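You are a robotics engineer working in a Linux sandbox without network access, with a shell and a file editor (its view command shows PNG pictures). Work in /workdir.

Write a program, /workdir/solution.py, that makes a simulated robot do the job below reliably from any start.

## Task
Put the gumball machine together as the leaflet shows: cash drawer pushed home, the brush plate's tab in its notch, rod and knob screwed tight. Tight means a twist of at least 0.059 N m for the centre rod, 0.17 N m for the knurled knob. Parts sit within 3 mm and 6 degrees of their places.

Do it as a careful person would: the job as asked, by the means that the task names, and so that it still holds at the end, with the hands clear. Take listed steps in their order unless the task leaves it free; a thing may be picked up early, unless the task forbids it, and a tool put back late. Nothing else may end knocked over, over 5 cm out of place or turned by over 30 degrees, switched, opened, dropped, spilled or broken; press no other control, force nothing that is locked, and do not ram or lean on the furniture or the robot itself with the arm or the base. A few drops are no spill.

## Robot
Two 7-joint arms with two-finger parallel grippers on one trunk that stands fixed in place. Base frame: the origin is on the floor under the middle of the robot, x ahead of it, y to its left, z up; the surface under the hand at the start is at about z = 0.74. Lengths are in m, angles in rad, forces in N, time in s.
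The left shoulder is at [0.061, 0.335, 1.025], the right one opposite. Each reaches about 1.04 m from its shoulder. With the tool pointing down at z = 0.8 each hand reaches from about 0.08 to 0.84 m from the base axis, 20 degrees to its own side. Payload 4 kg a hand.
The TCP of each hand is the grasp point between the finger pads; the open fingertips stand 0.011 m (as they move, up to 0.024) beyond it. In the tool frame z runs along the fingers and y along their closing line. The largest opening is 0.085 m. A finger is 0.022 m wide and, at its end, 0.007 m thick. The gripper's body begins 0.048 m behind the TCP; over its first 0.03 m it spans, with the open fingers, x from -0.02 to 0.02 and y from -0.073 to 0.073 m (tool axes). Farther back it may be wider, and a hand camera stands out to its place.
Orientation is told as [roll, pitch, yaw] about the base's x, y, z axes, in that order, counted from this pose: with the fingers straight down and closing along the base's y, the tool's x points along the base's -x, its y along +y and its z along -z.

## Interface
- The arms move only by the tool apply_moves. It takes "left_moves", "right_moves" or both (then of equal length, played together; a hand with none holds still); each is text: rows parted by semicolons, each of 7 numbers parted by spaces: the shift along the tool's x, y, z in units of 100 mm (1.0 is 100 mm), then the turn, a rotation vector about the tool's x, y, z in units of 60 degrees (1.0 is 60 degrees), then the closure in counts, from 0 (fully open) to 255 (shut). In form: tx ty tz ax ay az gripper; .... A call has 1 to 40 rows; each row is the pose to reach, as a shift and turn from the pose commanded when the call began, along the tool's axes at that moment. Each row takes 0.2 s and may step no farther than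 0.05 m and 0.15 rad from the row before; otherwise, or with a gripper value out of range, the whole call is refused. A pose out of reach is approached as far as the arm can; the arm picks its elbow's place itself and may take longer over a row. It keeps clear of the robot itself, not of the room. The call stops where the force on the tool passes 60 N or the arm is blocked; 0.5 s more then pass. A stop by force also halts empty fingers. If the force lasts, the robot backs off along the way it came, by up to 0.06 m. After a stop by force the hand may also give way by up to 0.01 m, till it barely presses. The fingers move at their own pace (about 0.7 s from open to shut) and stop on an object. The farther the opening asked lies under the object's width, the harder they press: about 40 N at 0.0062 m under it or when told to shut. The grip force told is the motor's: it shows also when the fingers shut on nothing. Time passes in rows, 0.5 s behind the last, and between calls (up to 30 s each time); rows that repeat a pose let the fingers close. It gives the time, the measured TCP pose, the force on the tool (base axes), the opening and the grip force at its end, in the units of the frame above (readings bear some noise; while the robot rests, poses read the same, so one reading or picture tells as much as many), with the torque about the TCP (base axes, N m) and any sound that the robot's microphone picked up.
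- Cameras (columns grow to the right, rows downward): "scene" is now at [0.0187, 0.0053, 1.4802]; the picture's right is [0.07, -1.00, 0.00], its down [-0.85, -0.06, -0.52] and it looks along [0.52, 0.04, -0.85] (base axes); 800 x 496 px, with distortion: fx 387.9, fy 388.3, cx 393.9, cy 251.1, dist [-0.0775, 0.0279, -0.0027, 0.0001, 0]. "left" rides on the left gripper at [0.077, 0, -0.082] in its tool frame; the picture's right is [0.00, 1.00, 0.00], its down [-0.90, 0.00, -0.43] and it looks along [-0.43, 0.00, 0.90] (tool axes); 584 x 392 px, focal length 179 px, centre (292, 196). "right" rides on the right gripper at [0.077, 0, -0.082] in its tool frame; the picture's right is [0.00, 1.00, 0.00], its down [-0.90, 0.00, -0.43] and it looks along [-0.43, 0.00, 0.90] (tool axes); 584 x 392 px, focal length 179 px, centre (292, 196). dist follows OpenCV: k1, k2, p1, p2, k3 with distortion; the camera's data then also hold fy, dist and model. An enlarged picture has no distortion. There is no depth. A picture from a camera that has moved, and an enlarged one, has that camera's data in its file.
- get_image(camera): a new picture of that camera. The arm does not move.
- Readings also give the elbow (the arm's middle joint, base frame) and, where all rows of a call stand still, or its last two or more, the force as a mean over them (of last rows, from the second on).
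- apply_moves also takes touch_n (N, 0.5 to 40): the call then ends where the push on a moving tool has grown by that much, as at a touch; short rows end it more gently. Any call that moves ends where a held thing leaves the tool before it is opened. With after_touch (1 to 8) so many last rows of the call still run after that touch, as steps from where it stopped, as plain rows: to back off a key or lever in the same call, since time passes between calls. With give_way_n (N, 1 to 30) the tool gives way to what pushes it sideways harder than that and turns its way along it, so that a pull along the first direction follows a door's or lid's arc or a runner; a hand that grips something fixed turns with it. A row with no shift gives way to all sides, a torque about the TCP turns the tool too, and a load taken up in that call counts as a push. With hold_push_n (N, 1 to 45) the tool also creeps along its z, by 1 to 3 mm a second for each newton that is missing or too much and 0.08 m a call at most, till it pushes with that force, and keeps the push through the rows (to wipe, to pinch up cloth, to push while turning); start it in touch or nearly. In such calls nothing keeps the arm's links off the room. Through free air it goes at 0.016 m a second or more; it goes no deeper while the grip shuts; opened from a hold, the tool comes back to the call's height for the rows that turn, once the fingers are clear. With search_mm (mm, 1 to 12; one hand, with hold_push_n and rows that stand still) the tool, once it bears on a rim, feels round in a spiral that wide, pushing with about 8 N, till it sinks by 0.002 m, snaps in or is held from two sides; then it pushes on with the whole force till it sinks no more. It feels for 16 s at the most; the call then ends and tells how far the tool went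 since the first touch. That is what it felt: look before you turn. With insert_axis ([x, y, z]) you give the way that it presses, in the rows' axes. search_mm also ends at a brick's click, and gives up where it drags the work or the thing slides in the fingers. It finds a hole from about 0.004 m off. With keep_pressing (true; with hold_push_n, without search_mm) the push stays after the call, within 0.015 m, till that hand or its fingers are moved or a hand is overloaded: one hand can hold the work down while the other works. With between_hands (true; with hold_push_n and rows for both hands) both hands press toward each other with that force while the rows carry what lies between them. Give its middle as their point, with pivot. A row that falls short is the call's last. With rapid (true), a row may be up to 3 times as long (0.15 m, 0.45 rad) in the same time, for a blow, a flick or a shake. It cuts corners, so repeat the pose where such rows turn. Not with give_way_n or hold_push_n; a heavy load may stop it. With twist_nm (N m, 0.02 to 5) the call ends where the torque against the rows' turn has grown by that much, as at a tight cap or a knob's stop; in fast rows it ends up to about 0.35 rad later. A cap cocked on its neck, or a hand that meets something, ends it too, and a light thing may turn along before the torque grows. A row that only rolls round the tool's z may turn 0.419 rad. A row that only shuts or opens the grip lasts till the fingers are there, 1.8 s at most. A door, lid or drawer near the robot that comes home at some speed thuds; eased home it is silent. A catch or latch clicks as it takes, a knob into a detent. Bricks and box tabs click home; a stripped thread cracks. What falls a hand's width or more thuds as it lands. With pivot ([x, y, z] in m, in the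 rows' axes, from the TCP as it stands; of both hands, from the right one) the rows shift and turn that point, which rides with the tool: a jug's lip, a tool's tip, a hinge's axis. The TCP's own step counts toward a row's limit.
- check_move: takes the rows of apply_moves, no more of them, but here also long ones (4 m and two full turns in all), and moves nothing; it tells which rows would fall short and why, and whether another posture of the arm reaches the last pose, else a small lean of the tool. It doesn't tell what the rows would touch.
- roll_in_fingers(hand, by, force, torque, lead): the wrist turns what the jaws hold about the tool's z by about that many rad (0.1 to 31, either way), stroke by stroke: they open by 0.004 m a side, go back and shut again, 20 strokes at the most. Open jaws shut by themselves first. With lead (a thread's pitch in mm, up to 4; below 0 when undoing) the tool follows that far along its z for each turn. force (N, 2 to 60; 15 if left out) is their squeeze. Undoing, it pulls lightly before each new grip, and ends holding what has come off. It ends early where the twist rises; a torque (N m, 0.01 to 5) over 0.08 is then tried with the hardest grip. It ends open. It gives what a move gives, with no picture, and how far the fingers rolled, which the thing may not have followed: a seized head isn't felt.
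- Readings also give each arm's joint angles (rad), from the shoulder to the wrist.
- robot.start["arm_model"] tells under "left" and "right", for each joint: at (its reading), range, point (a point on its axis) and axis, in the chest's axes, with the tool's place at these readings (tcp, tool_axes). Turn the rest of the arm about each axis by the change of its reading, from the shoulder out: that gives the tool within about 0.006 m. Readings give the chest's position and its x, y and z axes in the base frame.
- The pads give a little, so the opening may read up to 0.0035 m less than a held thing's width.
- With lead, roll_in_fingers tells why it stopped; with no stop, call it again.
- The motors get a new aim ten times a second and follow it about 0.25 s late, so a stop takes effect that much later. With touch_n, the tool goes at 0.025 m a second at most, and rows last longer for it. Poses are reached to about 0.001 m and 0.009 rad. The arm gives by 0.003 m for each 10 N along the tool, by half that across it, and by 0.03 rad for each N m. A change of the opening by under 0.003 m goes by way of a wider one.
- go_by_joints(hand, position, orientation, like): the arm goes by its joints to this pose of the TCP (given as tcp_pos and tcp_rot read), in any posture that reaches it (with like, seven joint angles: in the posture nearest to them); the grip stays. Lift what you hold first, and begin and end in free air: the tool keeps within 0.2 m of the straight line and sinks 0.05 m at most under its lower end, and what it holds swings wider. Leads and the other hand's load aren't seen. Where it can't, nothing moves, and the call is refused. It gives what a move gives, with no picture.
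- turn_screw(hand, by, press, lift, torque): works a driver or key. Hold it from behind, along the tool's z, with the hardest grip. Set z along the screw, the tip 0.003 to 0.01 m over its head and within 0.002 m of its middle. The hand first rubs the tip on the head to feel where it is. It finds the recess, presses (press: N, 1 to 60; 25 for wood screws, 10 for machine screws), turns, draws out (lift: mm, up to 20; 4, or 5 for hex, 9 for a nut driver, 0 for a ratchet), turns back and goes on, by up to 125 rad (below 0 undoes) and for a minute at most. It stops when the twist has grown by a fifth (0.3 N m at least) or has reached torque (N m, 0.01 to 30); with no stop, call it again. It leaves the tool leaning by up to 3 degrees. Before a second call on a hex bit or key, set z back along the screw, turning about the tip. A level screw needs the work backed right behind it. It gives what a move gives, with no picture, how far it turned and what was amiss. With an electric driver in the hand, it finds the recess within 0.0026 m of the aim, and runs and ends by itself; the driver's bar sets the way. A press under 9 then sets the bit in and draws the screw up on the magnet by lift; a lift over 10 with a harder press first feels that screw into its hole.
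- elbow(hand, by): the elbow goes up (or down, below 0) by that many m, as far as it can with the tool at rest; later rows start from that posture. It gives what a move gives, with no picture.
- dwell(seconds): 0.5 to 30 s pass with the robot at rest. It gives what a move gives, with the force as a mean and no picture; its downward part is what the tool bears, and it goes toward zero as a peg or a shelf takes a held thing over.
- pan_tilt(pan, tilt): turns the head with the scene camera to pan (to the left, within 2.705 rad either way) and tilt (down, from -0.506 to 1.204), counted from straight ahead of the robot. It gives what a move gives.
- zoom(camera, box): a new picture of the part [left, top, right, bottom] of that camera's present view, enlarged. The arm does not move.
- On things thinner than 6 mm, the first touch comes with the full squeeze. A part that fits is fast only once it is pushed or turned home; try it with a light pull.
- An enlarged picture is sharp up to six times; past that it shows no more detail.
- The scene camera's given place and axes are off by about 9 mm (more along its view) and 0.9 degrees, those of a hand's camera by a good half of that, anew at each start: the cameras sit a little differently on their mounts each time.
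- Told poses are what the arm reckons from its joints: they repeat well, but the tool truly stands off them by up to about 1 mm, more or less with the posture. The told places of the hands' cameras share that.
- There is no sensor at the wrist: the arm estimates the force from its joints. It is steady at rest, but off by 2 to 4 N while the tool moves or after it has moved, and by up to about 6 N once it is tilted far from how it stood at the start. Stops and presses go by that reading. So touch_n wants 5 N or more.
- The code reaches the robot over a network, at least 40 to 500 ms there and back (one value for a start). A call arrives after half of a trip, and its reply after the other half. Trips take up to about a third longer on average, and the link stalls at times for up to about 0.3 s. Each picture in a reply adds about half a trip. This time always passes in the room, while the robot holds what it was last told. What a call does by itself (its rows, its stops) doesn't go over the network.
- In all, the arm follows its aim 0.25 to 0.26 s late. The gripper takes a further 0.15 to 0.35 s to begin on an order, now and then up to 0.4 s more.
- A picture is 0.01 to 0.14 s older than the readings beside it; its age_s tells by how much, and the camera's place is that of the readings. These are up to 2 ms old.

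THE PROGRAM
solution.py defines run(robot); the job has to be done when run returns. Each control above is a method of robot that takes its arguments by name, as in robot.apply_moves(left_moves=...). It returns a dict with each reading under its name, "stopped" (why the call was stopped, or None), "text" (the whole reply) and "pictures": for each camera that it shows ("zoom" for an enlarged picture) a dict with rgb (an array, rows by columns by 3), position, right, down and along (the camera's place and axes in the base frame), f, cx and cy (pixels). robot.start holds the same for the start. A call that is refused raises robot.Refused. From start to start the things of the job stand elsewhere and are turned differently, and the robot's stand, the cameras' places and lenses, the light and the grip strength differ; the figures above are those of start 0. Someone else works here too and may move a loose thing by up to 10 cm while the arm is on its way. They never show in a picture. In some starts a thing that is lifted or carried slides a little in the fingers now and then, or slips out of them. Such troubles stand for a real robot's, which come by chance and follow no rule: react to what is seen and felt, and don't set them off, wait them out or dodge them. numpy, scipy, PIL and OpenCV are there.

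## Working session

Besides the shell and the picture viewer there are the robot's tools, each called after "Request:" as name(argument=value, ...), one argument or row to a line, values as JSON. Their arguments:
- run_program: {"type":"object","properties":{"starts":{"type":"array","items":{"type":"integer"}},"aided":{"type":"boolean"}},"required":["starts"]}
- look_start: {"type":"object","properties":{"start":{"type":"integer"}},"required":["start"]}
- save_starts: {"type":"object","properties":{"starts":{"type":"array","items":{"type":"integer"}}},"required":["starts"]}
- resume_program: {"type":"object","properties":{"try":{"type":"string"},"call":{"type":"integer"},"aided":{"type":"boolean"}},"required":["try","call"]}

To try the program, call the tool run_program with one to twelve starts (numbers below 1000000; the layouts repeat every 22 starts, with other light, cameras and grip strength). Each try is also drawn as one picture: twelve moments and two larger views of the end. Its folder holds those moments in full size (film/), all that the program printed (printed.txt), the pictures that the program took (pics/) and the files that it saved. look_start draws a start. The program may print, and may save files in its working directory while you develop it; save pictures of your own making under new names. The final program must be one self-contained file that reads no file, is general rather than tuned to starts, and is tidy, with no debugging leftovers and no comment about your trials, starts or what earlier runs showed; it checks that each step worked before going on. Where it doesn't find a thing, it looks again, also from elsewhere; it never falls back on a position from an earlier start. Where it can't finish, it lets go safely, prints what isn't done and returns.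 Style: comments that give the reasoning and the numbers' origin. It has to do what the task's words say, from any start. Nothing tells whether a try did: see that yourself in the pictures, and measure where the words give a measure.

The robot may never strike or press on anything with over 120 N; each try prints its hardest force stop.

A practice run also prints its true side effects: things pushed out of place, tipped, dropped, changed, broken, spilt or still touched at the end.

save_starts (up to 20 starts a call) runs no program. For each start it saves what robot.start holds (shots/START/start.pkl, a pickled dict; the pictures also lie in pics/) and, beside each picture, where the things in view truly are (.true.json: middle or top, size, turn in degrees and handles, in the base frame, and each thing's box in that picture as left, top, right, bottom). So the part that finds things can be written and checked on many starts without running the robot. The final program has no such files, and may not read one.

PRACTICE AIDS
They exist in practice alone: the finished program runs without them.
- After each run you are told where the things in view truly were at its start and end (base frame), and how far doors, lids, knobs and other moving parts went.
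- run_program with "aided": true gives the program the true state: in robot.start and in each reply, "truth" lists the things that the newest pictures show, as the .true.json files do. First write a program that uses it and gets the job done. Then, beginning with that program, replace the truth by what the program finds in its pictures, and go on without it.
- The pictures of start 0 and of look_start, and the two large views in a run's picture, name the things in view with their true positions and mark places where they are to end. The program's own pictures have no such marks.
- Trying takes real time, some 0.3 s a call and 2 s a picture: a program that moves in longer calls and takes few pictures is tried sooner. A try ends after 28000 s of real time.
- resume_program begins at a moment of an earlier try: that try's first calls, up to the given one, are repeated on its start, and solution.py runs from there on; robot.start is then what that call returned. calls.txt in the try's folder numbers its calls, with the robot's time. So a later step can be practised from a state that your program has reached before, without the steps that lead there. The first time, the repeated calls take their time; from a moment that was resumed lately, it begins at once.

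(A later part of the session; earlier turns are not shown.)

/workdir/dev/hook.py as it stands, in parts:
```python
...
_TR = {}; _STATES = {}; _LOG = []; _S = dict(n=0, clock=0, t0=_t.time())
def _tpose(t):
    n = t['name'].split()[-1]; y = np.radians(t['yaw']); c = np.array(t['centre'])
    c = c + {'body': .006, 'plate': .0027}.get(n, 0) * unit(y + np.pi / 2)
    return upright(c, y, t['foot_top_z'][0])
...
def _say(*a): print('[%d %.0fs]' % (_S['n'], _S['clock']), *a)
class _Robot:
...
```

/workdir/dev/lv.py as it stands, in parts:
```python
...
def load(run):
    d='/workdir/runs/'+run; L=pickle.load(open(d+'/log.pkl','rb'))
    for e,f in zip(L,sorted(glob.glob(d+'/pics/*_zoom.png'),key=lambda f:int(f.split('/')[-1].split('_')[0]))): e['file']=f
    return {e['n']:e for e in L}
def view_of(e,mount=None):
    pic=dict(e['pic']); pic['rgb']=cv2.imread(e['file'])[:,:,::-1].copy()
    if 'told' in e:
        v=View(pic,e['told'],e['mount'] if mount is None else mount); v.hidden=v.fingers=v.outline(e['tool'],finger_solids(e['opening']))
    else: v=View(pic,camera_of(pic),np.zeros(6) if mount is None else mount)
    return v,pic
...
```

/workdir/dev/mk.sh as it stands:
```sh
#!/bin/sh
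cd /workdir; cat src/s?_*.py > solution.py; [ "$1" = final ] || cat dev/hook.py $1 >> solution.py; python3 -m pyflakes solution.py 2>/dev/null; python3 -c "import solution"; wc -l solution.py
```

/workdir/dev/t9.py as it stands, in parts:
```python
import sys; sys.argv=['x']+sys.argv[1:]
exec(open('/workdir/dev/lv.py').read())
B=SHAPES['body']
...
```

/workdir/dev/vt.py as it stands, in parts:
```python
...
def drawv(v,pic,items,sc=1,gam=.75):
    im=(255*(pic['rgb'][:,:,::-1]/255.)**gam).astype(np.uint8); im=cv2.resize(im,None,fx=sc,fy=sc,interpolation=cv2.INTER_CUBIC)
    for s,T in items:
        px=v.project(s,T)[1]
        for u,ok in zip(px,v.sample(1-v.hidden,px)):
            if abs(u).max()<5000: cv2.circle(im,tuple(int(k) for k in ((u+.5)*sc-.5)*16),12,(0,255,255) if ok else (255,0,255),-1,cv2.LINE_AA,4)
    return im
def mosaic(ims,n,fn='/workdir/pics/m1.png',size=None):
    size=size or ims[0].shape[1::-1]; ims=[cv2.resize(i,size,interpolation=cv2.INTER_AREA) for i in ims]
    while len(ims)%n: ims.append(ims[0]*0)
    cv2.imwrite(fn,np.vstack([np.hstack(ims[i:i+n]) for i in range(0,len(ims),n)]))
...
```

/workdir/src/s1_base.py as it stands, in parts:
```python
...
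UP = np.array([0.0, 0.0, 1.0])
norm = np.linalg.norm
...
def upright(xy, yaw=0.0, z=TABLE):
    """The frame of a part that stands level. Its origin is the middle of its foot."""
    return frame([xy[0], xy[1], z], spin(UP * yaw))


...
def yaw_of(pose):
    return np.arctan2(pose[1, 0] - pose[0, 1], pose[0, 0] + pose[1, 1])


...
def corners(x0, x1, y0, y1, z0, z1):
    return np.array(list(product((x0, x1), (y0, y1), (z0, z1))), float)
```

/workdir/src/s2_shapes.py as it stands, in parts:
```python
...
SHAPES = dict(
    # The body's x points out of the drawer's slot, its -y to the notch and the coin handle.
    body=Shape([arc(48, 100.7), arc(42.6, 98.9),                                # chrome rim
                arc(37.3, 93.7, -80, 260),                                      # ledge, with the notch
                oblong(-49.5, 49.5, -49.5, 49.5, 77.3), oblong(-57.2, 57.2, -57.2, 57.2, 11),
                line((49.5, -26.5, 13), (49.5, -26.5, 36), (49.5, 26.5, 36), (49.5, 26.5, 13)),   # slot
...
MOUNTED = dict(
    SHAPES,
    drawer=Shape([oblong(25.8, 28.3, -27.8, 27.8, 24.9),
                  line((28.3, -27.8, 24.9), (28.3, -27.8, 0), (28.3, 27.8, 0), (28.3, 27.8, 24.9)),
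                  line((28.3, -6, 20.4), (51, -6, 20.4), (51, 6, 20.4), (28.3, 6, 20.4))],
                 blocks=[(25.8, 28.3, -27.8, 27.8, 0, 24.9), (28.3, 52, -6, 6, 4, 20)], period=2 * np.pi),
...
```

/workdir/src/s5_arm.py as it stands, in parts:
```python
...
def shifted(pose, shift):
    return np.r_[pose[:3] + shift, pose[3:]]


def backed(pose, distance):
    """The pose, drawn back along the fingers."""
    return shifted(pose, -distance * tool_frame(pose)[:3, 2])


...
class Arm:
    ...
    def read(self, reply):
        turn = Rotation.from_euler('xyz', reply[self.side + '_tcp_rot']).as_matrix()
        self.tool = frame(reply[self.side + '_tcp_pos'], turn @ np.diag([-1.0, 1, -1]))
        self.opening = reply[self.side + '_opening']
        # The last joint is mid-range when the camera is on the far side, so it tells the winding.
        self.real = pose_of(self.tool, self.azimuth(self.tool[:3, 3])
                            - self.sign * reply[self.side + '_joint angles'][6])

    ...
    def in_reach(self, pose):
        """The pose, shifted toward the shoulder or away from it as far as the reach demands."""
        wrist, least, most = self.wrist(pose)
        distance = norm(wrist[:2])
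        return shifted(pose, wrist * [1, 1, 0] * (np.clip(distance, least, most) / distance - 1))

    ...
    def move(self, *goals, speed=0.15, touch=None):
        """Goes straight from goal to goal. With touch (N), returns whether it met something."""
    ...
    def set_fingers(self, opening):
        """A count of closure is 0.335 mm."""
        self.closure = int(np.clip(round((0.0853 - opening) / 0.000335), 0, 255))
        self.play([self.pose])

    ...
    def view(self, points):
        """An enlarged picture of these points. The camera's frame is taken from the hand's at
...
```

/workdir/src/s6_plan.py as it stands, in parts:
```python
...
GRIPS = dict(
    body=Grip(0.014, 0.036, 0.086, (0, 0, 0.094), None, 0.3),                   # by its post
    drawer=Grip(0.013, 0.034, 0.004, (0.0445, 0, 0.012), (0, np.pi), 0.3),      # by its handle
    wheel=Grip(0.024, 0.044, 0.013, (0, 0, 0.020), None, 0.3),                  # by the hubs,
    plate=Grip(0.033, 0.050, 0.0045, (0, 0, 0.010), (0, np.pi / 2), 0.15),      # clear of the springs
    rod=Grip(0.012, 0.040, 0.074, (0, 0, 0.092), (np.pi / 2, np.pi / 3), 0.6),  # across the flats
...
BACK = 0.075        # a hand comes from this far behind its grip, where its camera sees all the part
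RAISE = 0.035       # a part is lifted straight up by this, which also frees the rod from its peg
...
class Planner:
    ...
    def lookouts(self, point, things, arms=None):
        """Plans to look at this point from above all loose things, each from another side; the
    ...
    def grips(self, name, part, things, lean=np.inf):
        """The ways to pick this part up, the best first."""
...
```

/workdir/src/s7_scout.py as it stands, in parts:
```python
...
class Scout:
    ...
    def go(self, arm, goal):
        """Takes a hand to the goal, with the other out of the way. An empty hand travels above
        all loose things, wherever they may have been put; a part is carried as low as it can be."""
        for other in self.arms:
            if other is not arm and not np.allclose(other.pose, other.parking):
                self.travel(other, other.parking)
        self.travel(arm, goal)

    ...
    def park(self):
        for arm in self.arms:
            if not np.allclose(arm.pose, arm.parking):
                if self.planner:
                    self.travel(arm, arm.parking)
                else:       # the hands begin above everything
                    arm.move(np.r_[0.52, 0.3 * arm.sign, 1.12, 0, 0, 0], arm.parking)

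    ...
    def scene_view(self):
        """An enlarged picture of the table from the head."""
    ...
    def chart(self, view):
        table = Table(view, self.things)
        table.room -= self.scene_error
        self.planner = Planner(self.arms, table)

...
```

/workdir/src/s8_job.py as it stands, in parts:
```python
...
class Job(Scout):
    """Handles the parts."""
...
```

View /workdir/start0/pics/000_scene.png

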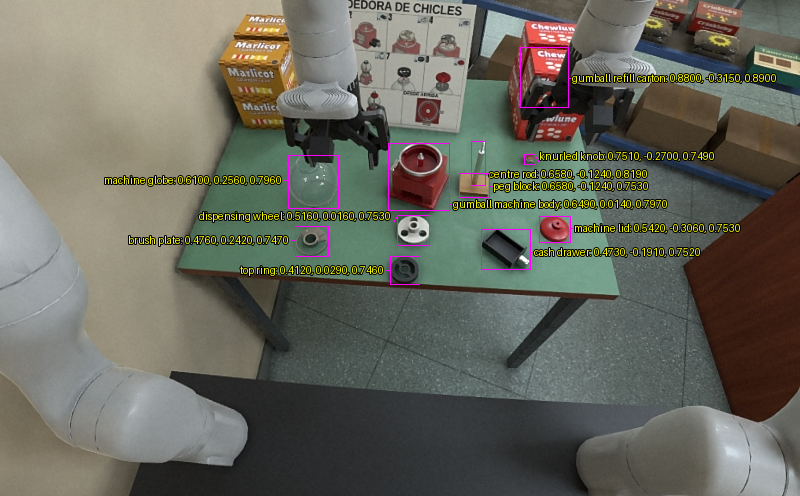

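```bash
cd /workdir; ls runs/021_start23 | head; grep -n -A40 'GRASP globe' runs/021_start23/printed.txt | cut -c1-200 | head -70; echo; for s in 22 29 32; do echo == $s; grep -A8 'GRASP ring' runs/021_start$s/printed.txt | cut -c1-200; done
```

```text
calls.txt
film
film.png
log.pkl
pics
printed.txt
solution.py
69:[212 662s] GRASP globe left h 0.15 t 0.15 cost 0.30
70-[216 670s]   grasp globe m 0.49/1.00 lean 0.0 err [ 0.9 -0.1  0. ] tt0
71-[219 675s]   opening 51.3
72-[220 676s]   MOVED globe [ 0.  0. 34.] yaw 0.0 tilt 0
73-[223 684s]   look_in_hand globe m 0.56/0.78 lean 0.3 err [ 0.3 -0.1  0.3] tt0
74-[225 686s]   sight body m 0.58/1.00 lean 0.0 err [ 1.2 -1.   0. ] y0.3 tt0
75-[228 696s]   lowered short 0.7 off [ 0.7 -0.3] F [-0.1  0.1  3. ]
76-[232 701s]   check globe m 0.45/1.00 lean 0.0 err [ 0.1 -0.4  0. ] tt0
77-[234 704s] GRASP ring left h -0.74 t 0.00 cost 0.00
78-[238 714s]   grasp ring m 0.87/1.00 lean 0.0 err [ 0.6 -0.1  0. ] tt0
79-[241 720s]   opening 58.9
80-[242 721s]   MOVED ring [ 1.  0. 35.] yaw 0.0 tilt 0
81-[245 728s]   look_in_hand ring m 0.72/0.82 lean 0.3 err [ 0.8 -0.4  0.1] tt0
82-[247 730s]   sight globe m 0.45/0.83 lean 0.0 err [ 0.5 -0.4  0. ] tt0
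83-[250 737s]   lowered short 3.6 off [-0.2  0. ] F [-0.4  0.   0.8]
84-[254 741s]   look_in_hand ring m 0.72/0.82 lean 0.2 err [ 0.1 -0.2 -0.3] tt0
85-[256 742s]   sight globe m 0.47/0.81 lean 0.0 err [ 0.3 -0.4  0. ] tt0
86-[259 749s]   lowered short 3.5 off [0.  0.1] F [ 0.1 -0.6  1.3]
87-[263 753s]   look_in_hand ring m 0.71/0.82 lean 0.1 err [0.5 0.3 0.7] tt0
88-[265 755s]   sight globe m 0.45/0.81 lean 0.0 err [ 0.4 -0.4  0. ] tt0
89-[268 761s]   lowered short -0.7 off [-0.2  0.3] F [ 0.1 -0.5  3.1]
90-[272 766s]   check ring m 0.41/1.00 lean 0.0 err [ 0.4 -0.3  0.5] tt6
91-Trying again: the ring does not sit right.
92-[274 770s] GRASP ring left h -0.24 t 0.00 cost 0.00
93-[278 776s]   grasp ring m 0.37/1.00 lean 0.0 err [ 0.4 -0.4  0.5] tt6
94-Trying again: the ring is no longer where it was.
95-[283 784s]   inspect body m 0.23/1.00 lean 0.0 err [ 1.4 -0.6  0. ] y-0.1 tt0
96-[283 784s]   inspected body False 
97-[283 784s] HUNT body
98-[324 876s]   inspect body m 0.09/0.93 lean 0.0 err [-11.4  17.8   0. ] y-150.7 tt0
99-[324 876s]   inspected body False 
100-Trying again: the body is not to be found.
101-[342 920s]   inspect body m 0.23/1.00 lean 0.0 err [ 1.3 -0.7  0. ] y-0.1 tt0
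102-[342 920s]   inspected body False 
103-[342 920s] HUNT body
104-[383 1012s]   inspect body m 0.08/0.76 lean 0.0 err [-13.8  25.6   0. ] y-2.9 tt0
105-[383 1012s]   inspected body False 
106-Trying again: the body is not to be found.
107-[401 1054s]   inspect body m 0.21/1.00 lean 0.0 err [0.7 0.7 0. ] y-0.1 tt0
108-[401 1054s]   inspected body False 
109-[401 1054s] HUNT body

== 22
[227 686s] GRASP ring left h -2.22 t 0.00 cost 0.11
[231 696s]   grasp ring m 0.84/1.00 lean 0.0 err [-0.   0.1  0. ] tt0
[234 702s]   opening 58.9
[235 703s]   MOVED ring [ 0.  0. 35.] yaw 0.0 tilt 0
[238 712s]   look_in_hand ring m 0.75/0.71 lean 0.2 err [-0.1 -0.1  0.2] tt0
[240 714s]   sight globe m 0.46/0.78 lean 0.0 err [ 0.7 -0.4  0. ] tt0
[243 720s]   lowered short 0.2 off [-0.8  0.5] F [0.5 0.9 3.6]
[247 725s]   check ring m 0.73/1.00 lean 0.0 err [ 0.1  0.  -0.5] tt0
[249 729s] GRASP lid right h 0.06 t 0.00 cost 0.00
== 29
[84 193s] GRASP ring right h 0.75 t 0.00 cost 0.14
[89 209s]   grasp ring m 0.84/1.00 lean 0.0 err [1.4 0.4 0. ] tt0
[92 214s]   opening 59.5
[93 215s]   MOVED ring [ 0.  0. 35.] yaw 0.0 tilt 0
[96 218s]   look_in_hand ring m 0.76/0.67 lean 0.2 err [ 0.7 -0.  -0.3] tt0
[98 221s]   lowered short 0.0 off [0.6 0.4] F [ 0.5 -0.3  3.3]
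[102 231s] SLIDE [-60. -60.]
[102 231s] GRASP body left h -0.36 t 0.00 cost 0.00
[106 238s]   grasp body m 0.62/0.94 lean 0.0 err [0.7 0.1 0. ] y-0.3 tt0
--
[291 740s] GRASP ring left h -0.08 t 0.00 cost 0.00
[295 748s]   grasp ring m 0.84/1.00 lean 0.0 err [0.1 0.2 0. ] tt0
[298 752s]   opening 59.2
[299 754s]   MOVED ring [ 0.  0. 35.] yaw 0.0 tilt 0
[302 759s]   look_in_hand ring m 0.71/0.69 lean 0.0 err [ 0.  -0.   0.4] tt0
[304 761s]   sight globe m 0.47/0.77 lean 0.0 err [ 0.1 -0.1  0. ] tt0
[307 766s]   lowered short 0.4 off [ 0.1 -0.1] F [-1.5 -0.6  3.6]
[311 770s]   check ring m 0.71/1.00 lean 0.0 err [ 0.1 -0.  -0.5] tt0
[313 774s] GRASP lid right h 0.15 t 0.15 cost 0.30
== 32
[361 913s] GRASP ring right h 0.19 t 0.00 cost 0.00
[365 923s]   grasp ring m 0.83/1.00 lean 0.0 err [-0.6  0.6  0. ] tt0
[368 928s]   opening 59.2
[369 929s]   MOVED ring [-1.  0. 34.] yaw -1.0 tilt 0
[372 936s]   look_in_hand ring m 0.79/0.88 lean 0.2 err [-1.1 -0.6 -0.2] tt0
[374 937s]   sight globe m 0.45/0.82 lean 0.0 err [0.1 0.4 0. ] tt0
[377 943s]   lowered short 0.2 off [ 0.5 -0.1] F [-0.3 -0.9  3.1]
[381 947s]   check ring m 0.70/1.00 lean 0.0 err [-0.5 -0.7 -0.5] tt0
[383 951s] GRASP lid right h 0.09 t 0.00 cost 0.00
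```

```bash
cd /workdir; cat runs/021_start22/printed.txt | cut -c1-170
```

```text
[10 31s]   inspect body m 0.77/1.00 lean 0.0 err [ 7.   0.1 -1.7] y-179.0 tt0
[10 31s]   inspected body True err [7.  0.1 0. ] y1.0 tt0
[13 36s]   inspect block m 0.96/1.00 lean 0.0 err [ 7.5 -1.5 -2.3] y0.5 tt0
[16 41s]   inspect lid m 0.92/1.00 lean 0.0 err [ 7.1 -3.5 -1.9] tt0
[19 46s]   inspect wheel m 0.93/1.00 lean 0.0 err [ 8.  -1.2 -1.3] tt0
[22 51s]   inspect drawer m 0.87/1.00 lean 0.0 err [ 6.4 -4.2 -0.7] y0.3 tt0
[25 56s]   inspect ring m 0.83/1.00 lean 0.0 err [ 7.4 -1.8 -3.3] tt0
[28 61s]   inspect plate m 0.91/1.00 lean 0.0 err [ 4.4  6.5 -1.9] y1.2 tt0
[28 61s]   inspected plate True err [4.4 6.5 0. ] y1.2 tt0
[31 66s]   inspect globe m 0.58/1.00 lean 0.0 err [ 7.4  2.8 -1.9] tt0
[34 73s]   inspect knob m 0.65/1.00 lean 0.0 err [ 8.5 -1.8  1. ] tt0
[42 104s]   MOVED wheel [-29. -70.   0.] yaw -2.0 tilt 0
[56 131s] calibrated left [ 3.4  5.6 -1.5 -5.2 -3.5 14.7]
[79 198s] calibrated right [ 0.5  0.6 -5.3 -7.6 -2.  -3.4]
[81 205s] scene [ 6.9  3.7 -0.5  2.6  6.1 -6.4] | body [-0.2  0.1  0. ] y-0.0 rod [ 0.  -0.2  0. ] y-0.4 block [ 0.  -0.2  0. ] y-0.4 lid [ 0.2 -0.3  0. ] wheel [29.4 69.
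[85 214s]   inspect wheel m 0.91/1.00 lean 0.0 err [ 0.4 -0.8  0. ] tt0
[85 214s] SLIDE [-100.   60.]
[85 214s] GRASP body left h -0.51 t 0.00 cost 0.00
[89 222s]   grasp body m 0.53/0.92 lean 0.0 err [-0.1  0.   0. ] y-0.8 tt0
[92 228s]   opening 14.1
[93 231s]   MOVED body [-94.  55.   0.] yaw -2.0 tilt 0
[98 238s]   inspect body m 0.49/1.00 lean 0.0 err [-0.1  0.1  0. ] y-0.6 tt0
[98 238s]   inspected body True err [-0.1  0.1  0. ] y-0.6 tt0
[101 246s] GRASP drawer right h 0.86 t 0.00 cost 0.39
[105 256s]   grasp drawer m 0.83/1.00 lean 0.0 err [-0.4 -0.4  0. ] y-0.6 tt0
[108 262s]   opening 14.1
[109 263s]   MOVED drawer [-1.  0. 36.] yaw 0.0 tilt 0
[112 270s]   look_in_hand drawer m 0.81/0.81 lean 0.1 err [-0.   0.2  0.1] y-0.6 tt0
[114 272s]   sight body m 0.69/0.25 lean 0.0 err [-1.5 -0.8  0. ] y-0.6 tt0
[125 299s]   drawer_gap body m 0.57/1.00 lean 0.0 err [-0.5 -0.   0. ] y-0.8 tt0
[125 299s]   drawer_gap drawer m 0.64/1.00 lean 0.0 err [-0.1  0.2  0. ] y-0.8 tt0
[125 299s]   gap 26.9
[129 311s]   MOVED drawer [ 25. -10.   0.] yaw -1.0 tilt 0
[134 319s]   drawer_gap body m 0.55/1.00 lean 0.0 err [-0.3 -0.1  0. ] y-0.5 tt0
[134 319s]   drawer_gap drawer m 0.74/1.00 lean 0.0 err [-0.4  0.1  0. ] y0.5 tt0
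[134 319s]   gap 0.4
[136 325s] GRASP wheel left h -1.34 t 0.00 cost 0.02
[140 335s]   grasp wheel m 0.85/1.00 lean 0.0 err [ 0.1 -0.7  0. ] tt0
[143 340s]   opening 23.2
[144 342s]   MOVED wheel [ 0.  0. 35.] yaw 0.0 tilt 0
[147 347s]   look_in_hand wheel m 0.64/0.66 lean 0.1 err [-0.7 -0.8  0. ] tt0
[149 348s]   sight body m 0.57/0.74 lean 0.0 err [-0.4 -0.3  0. ] y-0.6 tt0
[151 355s]   lowered short 0.0 off [-0.2  0.5] F [-0.3  0.4  3.7]
[155 360s]   check wheel m 0.84/1.00 lean 0.0 err [ 0.  -0.1  0. ] tt0
[157 365s] GRASP plate right h -0.19 t 0.15 cost 0.53
[161 376s]   grasp plate m 0.88/1.00 lean 0.0 err [-0.4  0.1  0. ] y0.2 tt0
[164 381s]   opening 32.7
[165 383s]   MOVED plate [ 0.  0. 35.] yaw 0.0 tilt 0
[168 390s]   look_in_hand plate m 0.67/0.60 lean 0.2 err [-0.1 -0.2  0.2] y0.3 tt0
[170 392s]   sight body m 0.65/0.73 lean 0.0 err [-0.5  0.4  0. ] y-0.4 tt0
[172 397s]   lowered short -0.4 off [-0.6  0.5] F [0.  0.  2.1]
[174 404s]   lowered short -0.2 off [0.  0.6] F [-2.4 -0.6  4.9]
[178 409s]   check plate m 0.68/1.00 lean 0.0 err [-0.8 -0.1  0. ] y0.4 tt0
[180 414s] GRASP rod right h -0.06 t 0.00 cost 0.01
[184 422s]   grasp rod m 0.71/1.00 lean 0.0 err [-0.2 -0.   0. ] y-0.0 tt0
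[187 429s]   opening 12.2
[188 430s]   MOVED rod [-1.  0. 36.] yaw 0.0 tilt 0
[191 435s]   look_in_hand rod m 0.64/0.55 lean 0.1 err [-0.3  0.2  0.1] y-0.1 tt0
[193 437s]   sight body m 0.66/0.96 lean 0.0 err [-0.5  0.4  0. ] y-0.6 tt0
[195 441s]   lowered short 0.6 off [ 0.1 -0.3] F [-1.7 -0.9  5.2]
[196 500s]   rolled (13.998, False) z 205.8
[197 560s]   rolled (13.998, False) z 203.5
[198 621s]   rolled (9.617, True) z 203.0
[199 632s]   rolled (0.017, True) z 203.0
[203 637s]   check rod m 0.83/1.00 lean 0.0 err [ 0.2 -0.5  0. ] y-0.2 tt0
[205 642s] GRASP globe left h -0.14 t 0.00 cost 0.00
[209 650s]   grasp globe m 0.48/1.00 lean 0.0 err [ 0.3 -0.   0. ] tt0
[212 655s]   opening 50.5
[213 657s]   MOVED globe [ 0.  1. 36.] yaw 0.0 tilt 0
[216 664s]   look_in_hand globe m 0.65/0.58 lean 0.1 err [-0.3 -0.4  0.6] tt0
[218 666s]   sight body m 0.52/1.00 lean 0.0 err [-0.2  0.1  0. ] y-1.0 tt0
[221 676s]   lowered short 0.6 off [-0.4  0.1] F [0.9 1.9 2.8]
[225 681s]   check globe m 0.46/1.00 lean 0.0 err [ 0.8 -0.   0. ] tt0
[227 686s] GRASP ring left h -2.22 t 0.00 cost 0.11
[231 696s]   grasp ring m 0.84/1.00 lean 0.0 err [-0.   0.1  0. ] tt0
[234 702s]   opening 58.9
[235 703s]   MOVED ring [ 0.  0. 35.] yaw 0.0 tilt 0
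[238 712s]   look_in_hand ring m 0.75/0.71 lean 0.2 err [-0.1 -0.1  0.2] tt0
[240 714s]   sight globe m 0.46/0.78 lean 0.0 err [ 0.7 -0.4  0. ] tt0
[243 720s]   lowered short 0.2 off [-0.8  0.5] F [0.5 0.9 3.6]
[247 725s]   check ring m 0.73/1.00 lean 0.0 err [ 0.1  0.  -0.5] tt0
[249 729s] GRASP lid right h 0.06 t 0.00 cost 0.00
[253 738s]   grasp lid m 0.87/1.00 lean 0.0 err [-0.4  0.3  0. ] tt0
[256 743s]   opening 22.0
[257 745s]   MOVED lid [ 0.  0. 35.] yaw 0.0 tilt 0
[260 751s]   look_in_hand lid m 0.80/0.77 lean 0.3 err [-0.1  0.3  0.3] tt0
[262 753s]   sight rod m 0.60/1.00 lean 0.0 err [ 0.2 -0.4  0. ] y-0.9 tt0
[264 760s]   lowered short -0.1 off [ 0.4 -0.2] F [-1.8  0.4  5.8]
[268 764s]   check lid m 0.82/1.00 lean 0.0 err [-0.4  0.6  0. ] tt0
[270 769s] GRASP knob right h 2.49 t 0.00 cost 0.29
[275 785s]   grasp knob m 0.69/1.00 lean 0.0 err [0.3 0.4 0. ] tt0
[278 790s]   opening 24.3
[279 791s]   MOVED knob [ 0.  0. 36.] yaw 0.0 tilt 0
[283 805s]   look_in_hand knob m 0.55/0.68 lean 0.1 err [-0.6  0.3  0.1] tt0
[285 807s]   sight lid m 0.83/1.00 lean 0.0 err [-0.4  0.4  0. ] tt0
[287 811s]   lowered short -0.3 off [-0.4  0.1] F [-1.8 -0.3  4.1]
[288 872s]   rolled (13.998, False) z 261.7
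[289 932s]   rolled (13.963, False) z 260.1
[290 1002s]   rolled (10.524, False) z 259.2
[291 1015s]   rolled (0.297, True) z 259.3
[292 1027s]   rolled (0.017, True) z 259.6
[296 1033s]   check knob m 0.64/1.00 lean 0.0 err [ 0.2 -0.2  0. ] tt0
The gumball machine is put together.
[297 1038s] END real 1758s cpu 30s
```

```bash
cd /workdir; grep -h ' rod m' runs/02[01]*/printed.txt | cut -c1-120; for r in runs/02[01]*; do echo $r; grep -h 'GRASP rod' $r/printed.txt; grep -h ' rod m' $r/printed.txt | cut -c1-60; done; grep -h ' globe m' runs/02[01]*/printed.txt | awk '{print $3,$6}' | sort | tr '\n' ';'; cat dev/vt.py
```

```text
[257 559s]   grasp rod m -0.04/1.00 lean 0.0 err [-7.7  2.9  0. ] y-1.3 tt0
[184 422s]   grasp rod m 0.71/1.00 lean 0.0 err [-0.2 -0.   0. ] y-0.0 tt0
[191 435s]   look_in_hand rod m 0.64/0.55 lean 0.1 err [-0.3  0.2  0.1] y-0.1 tt0
[203 637s]   check rod m 0.83/1.00 lean 0.0 err [ 0.2 -0.5  0. ] y-0.2 tt0
[262 753s]   sight rod m 0.60/1.00 lean 0.0 err [ 0.2 -0.4  0. ] y-0.9 tt0
[181 416s]   grasp rod m 0.78/1.00 lean 0.0 err [ 0. -0.  0.] y-1.0 tt0
[188 428s]   look_in_hand rod m 0.58/0.56 lean 0.1 err [1.  0.3 0.2] y-1.6 tt0
[198 441s]   grasp rod m 0.66/1.00 lean 0.0 err [-0.2  0.3  0. ] y-1.3 tt0
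[210 658s]   check rod m 0.78/1.00 lean 0.0 err [-0.1  0.5  0. ] y-0.7 tt0
[201 408s]   grasp rod m 0.61/1.00 lean 0.0 err [ 1.1 -0.5  0. ] y-0.5 tt0
[208 420s]   look_in_hand rod m 0.27/0.29 lean 0.1 err [-0.1 -0.1 -0.7] y-1.4 tt0
[211 424s]   look_in_hand rod m 0.37/0.32 lean 0.2 err [ 1.  -0.9  0.2] y1.1 tt0
[221 443s]   grasp rod m 0.61/1.00 lean 0.0 err [1.1 0.  0. ] y-0.6 tt0
[228 455s]   look_in_hand rod m 0.30/0.25 lean 0.2 err [ 0.6 -0.6  0.1] y0.2 tt0
[239 473s]   grasp rod m 0.65/1.00 lean 0.0 err [ 0.1 -0.4  0. ] y-0.5 tt0
[250 671s]   check rod m 0.71/1.00 lean 0.0 err [-0.1 -0.5  0. ] y0.3 tt0
[326 795s]   sight rod m 0.58/1.00 lean 0.0 err [ 1.1 -0.5  0. ] y0.5 tt0
[281 570s]   grasp rod m 0.77/1.00 lean 0.0 err [-0.4 -0.3  0. ] y-1.2 tt0
[288 582s]   look_in_hand rod m 0.54/0.61 lean 0.6 err [-1.4 -0.3 19.4] y-3.5 tt0
[297 606s]   look_in_hand rod m 0.62/0.73 lean 7.1 err [-9.9 -4.3 -1.6] y-6.6 tt8
[309 639s]   grasp rod m 0.63/1.00 lean 0.0 err [0.8 0.5 0. ] y0.2 tt0
[320 838s]   check rod m 0.71/1.00 lean 0.0 err [0.9 0.6 0. ] y0.8 tt0
[396 971s]   sight rod m 0.43/1.00 lean 0.0 err [-0.3 -0.3  0. ] y-27.2 tt0
runs/020_start0
runs/020_start1
runs/020_start10
runs/020_start7
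[253 551s] GRASP rod right h 0.85 t 0.45 cost 0.91
[257 559s]   grasp rod m -0.04/1.00 lean 0.0 err [-7.7  2.9 
runs/021_start22
[180 414s] GRASP rod right h -0.06 t 0.00 cost 0.01
[184 422s]   grasp rod m 0.71/1.00 lean 0.0 err [-0.2 -0.   
[191 435s]   look_in_hand rod m 0.64/0.55 lean 0.1 err [-0.3
[203 637s]   check rod m 0.83/1.00 lean 0.0 err [ 0.2 -0.5  
[262 753s]   sight rod m 0.60/1.00 lean 0.0 err [ 0.2 -0.4  
runs/021_start23
[177 407s] GRASP rod left h -0.53 t 0.15 cost 0.30
[194 437s] GRASP rod left h -0.24 t 0.00 cost 0.00
[181 416s]   grasp rod m 0.78/1.00 lean 0.0 err [ 0. -0.  0.
[188 428s]   look_in_hand rod m 0.58/0.56 lean 0.1 err [1.  
[198 441s]   grasp rod m 0.66/1.00 lean 0.0 err [-0.2  0.3  
[210 658s]   check rod m 0.78/1.00 lean 0.0 err [-0.1  0.5  
runs/021_start29
[197 401s] GRASP rod right h 0.85 t 0.45 cost 0.91
[217 436s] GRASP rod right h 0.85 t 0.45 cost 0.91
[234 462s] GRASP rod left h -0.46 t 0.00 cost 0.00
[201 408s]   grasp rod m 0.61/1.00 lean 0.0 err [ 1.1 -0.5  
[208 420s]   look_in_hand rod m 0.27/0.29 lean 0.1 err [-0.1
[211 424s]   look_in_hand rod m 0.37/0.32 lean 0.2 err [ 1. 
[221 443s]   grasp rod m 0.61/1.00 lean 0.0 err [1.1 0.  0. 
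[228 455s]   look_in_hand rod m 0.30/0.25 lean 0.2 err [ 0.6
[239 473s]   grasp rod m 0.65/1.00 lean 0.0 err [ 0.1 -0.4  
[250 671s]   check rod m 0.71/1.00 lean 0.0 err [-0.1 -0.5  
[326 795s]   sight rod m 0.58/1.00 lean 0.0 err [ 1.1 -0.5  
runs/021_start32
[277 563s] GRASP rod right h -0.17 t 0.00 cost 0.01
[304 628s] GRASP rod left h -0.67 t 0.00 cost 0.00
[281 570s]   grasp rod m 0.77/1.00 lean 0.0 err [-0.4 -0.3  
[288 582s]   look_in_hand rod m 0.54/0.61 lean 0.6 err [-1.4
[297 606s]   look_in_hand rod m 0.62/0.73 lean 7.1 err [-9.9
[309 639s]   grasp rod m 0.63/1.00 lean 0.0 err [0.8 0.5 0. 
[320 838s]   check rod m 0.71/1.00 lean 0.0 err [0.9 0.6 0. 
[396 971s]   sight rod m 0.43/1.00 lean 0.0 err [-0.3 -0.3  
check 0.42/1.00;check 0.45/1.00;check 0.46/1.00;check 0.56/1.00;close_up 0.55/1.00;close_up 0.57/1.00;close_up 0.60/1.00;close_up 0.65/1.00;grasp 0.48/1.00;grasp 0.49/1.00;grasp 0.49/1.00;grasp 0.51/1.00;grasp 0.57/1.00;grasp 0.62/1.00;inspect 0.58/1.00;inspect 0.59/1.00;inspect 0.60/1.00;inspect 0.61/1.00;look_in_hand 0.49/0.79;look_in_hand 0.56/0.78;look_in_hand 0.58/0.51;look_in_hand 0.58/0.65;look_in_hand 0.65/0.53;look_in_hand 0.65/0.58;sight 0.45/0.81;sight 0.45/0.82;sight 0.45/0.83;sight 0.46/0.78;sight 0.47/0.77;sight 0.47/0.81;import pickle,sys,time
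for f in ('s1_base','s2_shapes','s3_view','s4_find','s5_arm','s6_plan'): exec(open('/workdir/src/%s.py'%f).read())
exec(open('/workdir/dev/models.py').read())
np.set_printoptions(precision=3,suppress=True,linewidth=170)
def tpose(t):
    n=t['name'].split()[-1]; y=np.radians(t['yaw']); c=np.array(t['centre'])
    c=c+{'body':.006,'plate':.0027}.get(n,0)*unit(y+np.pi/2)
    return upright(c,y,t['foot_top_z'][0])
def drawv(v,pic,items,sc=1,gam=.75):
    im=(255*(pic['rgb'][:,:,::-1]/255.)**gam).astype(np.uint8); im=cv2.resize(im,None,fx=sc,fy=sc,interpolation=cv2.INTER_CUBIC)
    for s,T in items:
        px=v.project(s,T)[1]
        for u,ok in zip(px,v.sample(1-v.hidden,px)):
            if abs(u).max()<5000: cv2.circle(im,tuple(int(k) for k in ((u+.5)*sc-.5)*16),12,(0,255,255) if ok else (255,0,255),-1,cv2.LINE_AA,4)
    return im
def mosaic(ims,n,fn='/workdir/pics/m1.png',size=None):
    size=size or ims[0].shape[1::-1]; ims=[cv2.resize(i,size,interpolation=cv2.INTER_AREA) for i in ims]
    while len(ims)%n: ims.append(ims[0]*0)
    cv2.imwrite(fn,np.vstack([np.hstack(ims[i:i+n]) for i in range(0,len(ims),n)]))
def adjust(name,views,poses,group,free,dims,mounts=None,reaches=(2,1.2,.8,.6),turn=True):
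    """views[i] shows poses[group[i]]; refine dims and poses"""
    dims=dict(dims)
    for reach in reaches:
        S=build(name,dims); rows=[];res=[]
        for v,gi in zip(views,group):
            T=poses[gi]; sn=v.snap(S,T,reach*MM); m=v.misses(T,sn)
            J=np.zeros((len(m),len(free)+3*len(poses)))
            allp=S.edges(T,v.eye)[0]
            for k,f in enumerate(free):
                S2=build(name,{**dims,f:dims[f]+.02}); S2.tubes=S2.blocks=(); p2=S2.edges(T,v.eye)[0]
                from scipy.spatial import cKDTree
                dd,ii=cKDTree(p2).query(sn[0]); q=np.where(dd[:,None]<.06*MM,p2[ii],sn[0])
                J[:,k]=(v.misses(T,(q,*sn[1:]))-m)/.02
            for k,e in enumerate(([MM,0,0,0,0,0],[0,MM,0,0,0,0],[0,0,0,0,0,.02*turn])):
                J[:,len(free)+3*gi+k]=(v.misses(moved(T,np.array(e)*.01),sn)-m)/.01
            rows.append(J);res.append(m)
        J=np.vstack(rows);m=np.concatenate(res); x=np.zeros(J.shape[1])
        for it in range(15):
            w=1/(1+((m+J@x)/(reach/3))**2); x=-np.linalg.solve((J.T*w)@J+.05*np.eye(len(x)),(J.T*w)@m)
        for k,f in enumerate(free): dims[f]+=x[k]
        poses=[moved(T,np.r_[x[len(free)+3*i:][:2]*MM,0,0,0,x[len(free)+3*i+2]*.02*turn]) for i,T in enumerate(poses)]
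    print(name,'med %.3f'%np.median(abs(m+J@x)),' '.join('%s=%.2f'%(f,dims[f]) for f in free))
    return dims,poses
```

```bash
cd /workdir; cat > dev/v1.py <<'E'
exec(open('/workdir/dev/lv.py').read())
ims=[]
for r,ns in (('021_start22',[191,262]),('021_start23',[188]),('021_start29',[208,228]),('021_start32',[288,297,396]),('021_start23',[247])):
    L=load(r)
    for n in ns:
        e=L[n]; v,pic=view_of(e)
        im=drawv(v,pic,[((MOUNTED if m else SHAPES)[nm],T) for nm,m,T in e.get('fits',[])]); cv2.putText(im,'%s %d %s'%(r,n,e.get('why','')),(5,15),0,.5,(255,255,255)); ims.append(im)
mosaic(ims,3,size=(584,392))
E
python3 dev/v1.py
```

```text
(no output)
```

View /workdir/pics/m1.png

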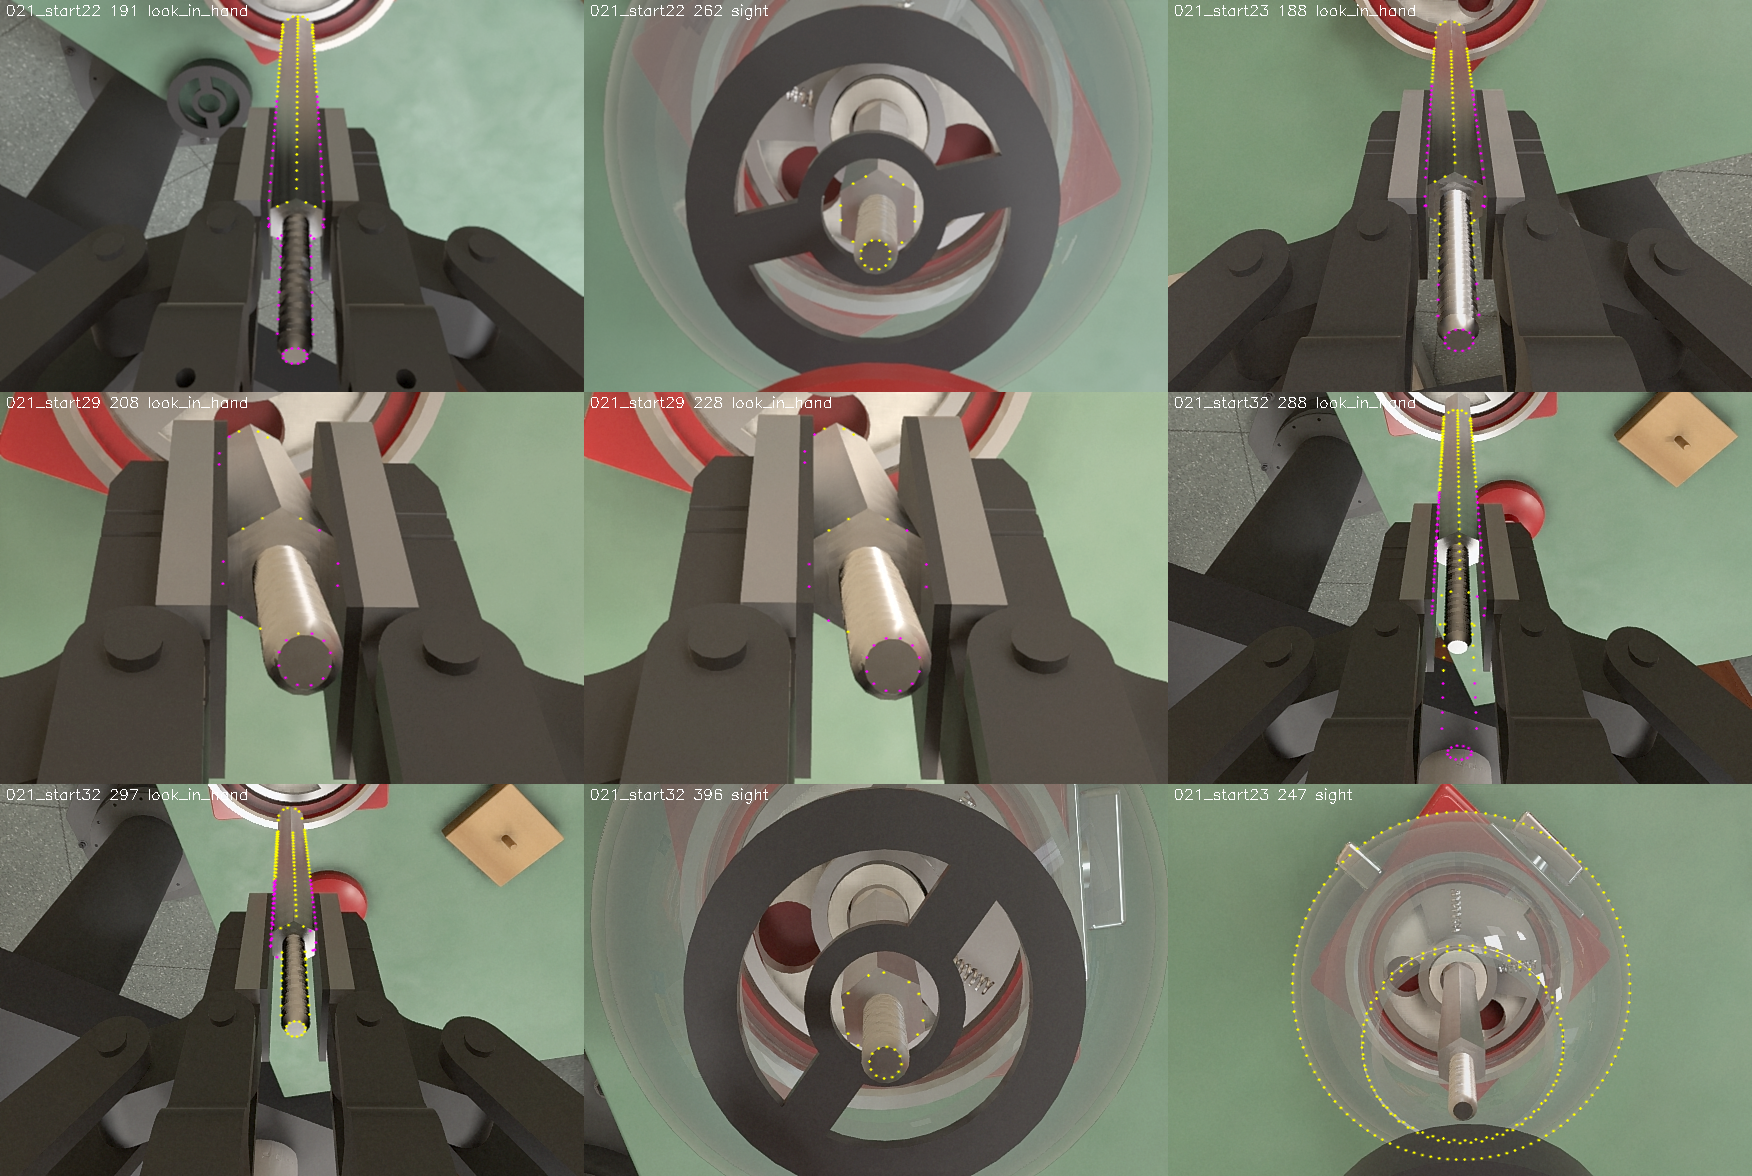

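```bash
cd /workdir; ls runs/023_start32/pics | tail -22 | tr '\n' ' '; echo; ls runs/023_start6/pics | head -24 | tr '\n' ' '; python3 - <<'E'
import pickle
st=pickle.load(open('/workdir/shots/0/start.pkl','rb')); print(st.keys())
import json,glob
print(open(glob.glob('/workdir/shots/0/pics/*scene.true.json')[0]).read()[:2500])
E
```

```text
100_left.json 100_left.png 107_left.json 107_left.png 116_right.json 116_right.png 123_right.json 123_right.png 133_left.json 133_left.png 141_left.json 141_left.png 142_scene.json 142_scene.png 147_right.json 147_right.png 153_right.json 153_right.png 161_right.json 161_right.png 168_right.json 168_right.png 
000_left.json 000_left.png 000_right.json 000_right.png 000_scene.json 000_scene.png 008_scene.json 008_scene.png 009_zoom.json 009_zoom.png 010_scene.json 010_scene.png 014_left.json 014_left.png 022_left.json 022_left.png 033_right.json 033_right.png 042_right.json 042_right.png 043_scene.json 043_scene.png 047_right.json 047_right.png dict_keys(['stopped', 'text', 'clock', 'left_tcp_pos', 'left_tcp_rot', 'left_ft_force', 'left_torque', 'left_opening', 'left_grip_force', 'left_joint angles', 'left_elbow', 'right_tcp_pos', 'right_tcp_rot', 'right_ft_force', 'right_torque', 'right_opening', 'right_grip_force', 'right_joint angles', 'right_elbow', 'chest position', 'chest axes', 'head pan, tilt', 'pictures', 'arm_model'])
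{"time_s": 0.0, "things": [{"name": "gumball machine body", "centre": [0.649, 0.014, 0.797], "size": [0.116, 0.128, 0.114], "yaw": 161.0, "tilt": 0, "foot_top_z": [0.74, 0.854], "box": [388, 143, 449, 210]}, {"name": "cash drawer", "centre": [0.473, -0.191, 0.752], "size": [0.104, 0.056, 0.025], "yaw": -130.0, "tilt": 0, "foot_top_z": [0.74, 0.765], "box": [481, 229, 530, 269]}, {"name": "dispensing wheel", "centre": [0.516, 0.016, 0.753], "size": [0.073, 0.073, 0.026], "yaw": -88.0, "tilt": 0, "foot_top_z": [0.74, 0.765], "box": [397, 215, 429, 245]}, {"name": "brush plate", "centre": [0.476, 0.242, 0.747], "size": [0.073, 0.078, 0.014], "yaw": 79.0, "tilt": 0, "foot_top_z": [0.74, 0.754], "box": [295, 226, 328, 256]}, {"name": "machine globe", "centre": [0.61, 0.256, 0.796], "size": [0.115, 0.112, 0.113], "yaw": 8.0, "tilt": 0, "foot_top_z": [0.74, 0.853], "box": [288, 155, 338, 208]}, {"name": "top ring", "centre": [0.412, 0.029, 0.746], "size": [0.06, 0.06, 0.013], "yaw": -136.0, "tilt": 0, "foot_top_z": [0.74, 0.753], "box": [390, 256, 419, 284]}, {"name": "machine lid", "centre": [0.542, -0.306, 0.753], "size": [0.068, 0.068, 0.026], "yaw": -93.0, "tilt": 0, "foot_top_z": [0.74, 0.766], "box": [539, 216, 570, 242]}, {"name": "centre rod", "centre": [0.658, -0.124, 0.819], "size": [0.012, 0.014, 0.135], "yaw": -93.0, "tilt": 0, "foot_top_z": [0.752, 0.887], "box": [471, 141, 485, 185]}, {"name": "knurled knob", "centre": [0.751, -0.27, 0.749], "size": [0.025, 0.025, 0.018], "yaw": 4.0, "tilt": 0, "foot_top_z": [0.74, 0.758], "box": [524, 154, 535, 164]}, {"name": "peg block", "centre": [0.658, -0.124, 0.753], "size": [0.07, 0.06, 0.026], "yaw": -93.0, "tilt": 0, "foot_top_z": [0.74, 0.766], "box": [459, 173, 489, 197]}, {"name": "gumball refill carton", "centre": [0.88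, -0.315, 0.89], "size": [0.15, 0.1, 0.1], "yaw": -91.0, "tilt": 0, "foot_top_z": [0.84, 0.94], "box": [520, 47, 568, 107]}]}
```

```bash
cd /workdir; cat > dev/x3.py <<'E'
@_dev
def run(robot):
    r=_Robot(robot); job=Job(r)
    def truth():
        for n,t in _TR.items():
            if n in SHAPES and t.get('tilt',0)<30: job.things[n]=_tpose(t)
            elif n in SHAPES: job.things[n]=upright(t['centre'])
        job.things['block']=upright(job.things['block'][:2,3],yaw_of(job.things['block']))
    v=job.scene_view(); truth(); job.scene_error=0.015; job.chart(v)
    for name,h in (('knob',.12),('knob',.2),('knob',.16),('knob',.24),('rod',.08),('ring',.2),('ring',.24),('lid',.22),('drawer',.08),('globe',.18)):
        try:
            if name not in job.things or _TR[name].get('tilt',0)>5 or job.things[name][2,3]<.7: continue
            plans=job.planner.grips(name,job.things[name],job.things,.45)
            if not plans: continue
            p=plans[0]; arm=p.arm; g=GRIPS[name]; old=dict(_TR[name])
            arm.set_fingers(g.opening); job.go(arm,backed(p.grip,BACK)); rep=r.get_image(camera=arm.side)
            if norm(np.subtract(_TR[name]['centre'],old['centre']))>.002:
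                truth(); continue
            arm.move(p.grip,speed=.06); arm.set_fingers(0)
            if arm.opening<.008:
                arm.set_fingers(.05); arm.move(backed(p.grip,BACK)); job.scene_view(); truth(); continue
            way=(np.array([.55,0,0])-p.grip[:3])*[1,1,0]; way/=norm(way)
            arm.move(shifted(p.grip,RAISE*UP),speed=.08); arm.move(arm.in_reach(shifted(p.grip,(h-.02)*UP)),speed=.2)
            arm.closure=0; arm.move(arm.in_reach(shifted(p.grip,(h+.03)*UP+.05*way)),speed=.08)
            r.dwell(seconds=1.5); v=job.scene_view(); t=_TR[name]; truth()
            _say('DROP',name,h,'landed',(np.subtract(t['centre'],old['centre'])*1000),'tilt',t.get('tilt'),'yaw',t['yaw'],t.get('foot_top_z'))
            if t.get('tilt',0)>3 and t['centre'][2]>.7:
                c=np.array(t['centre'])
                for q in job.planner.lookouts(c,job.things)[:2]:
                    job.go(q.arm,q.grip); q.arm.view(c+corners(-1,1,-1,1,0,0)*(.09 if name=='rod' else .045))
                    _say('  view',_TR[name])
        except Setback as e: _say('setback',name,e)
    job.park()
E
sh dev/mk.sh dev/x3.py
```

```text
1995 solution.py
```

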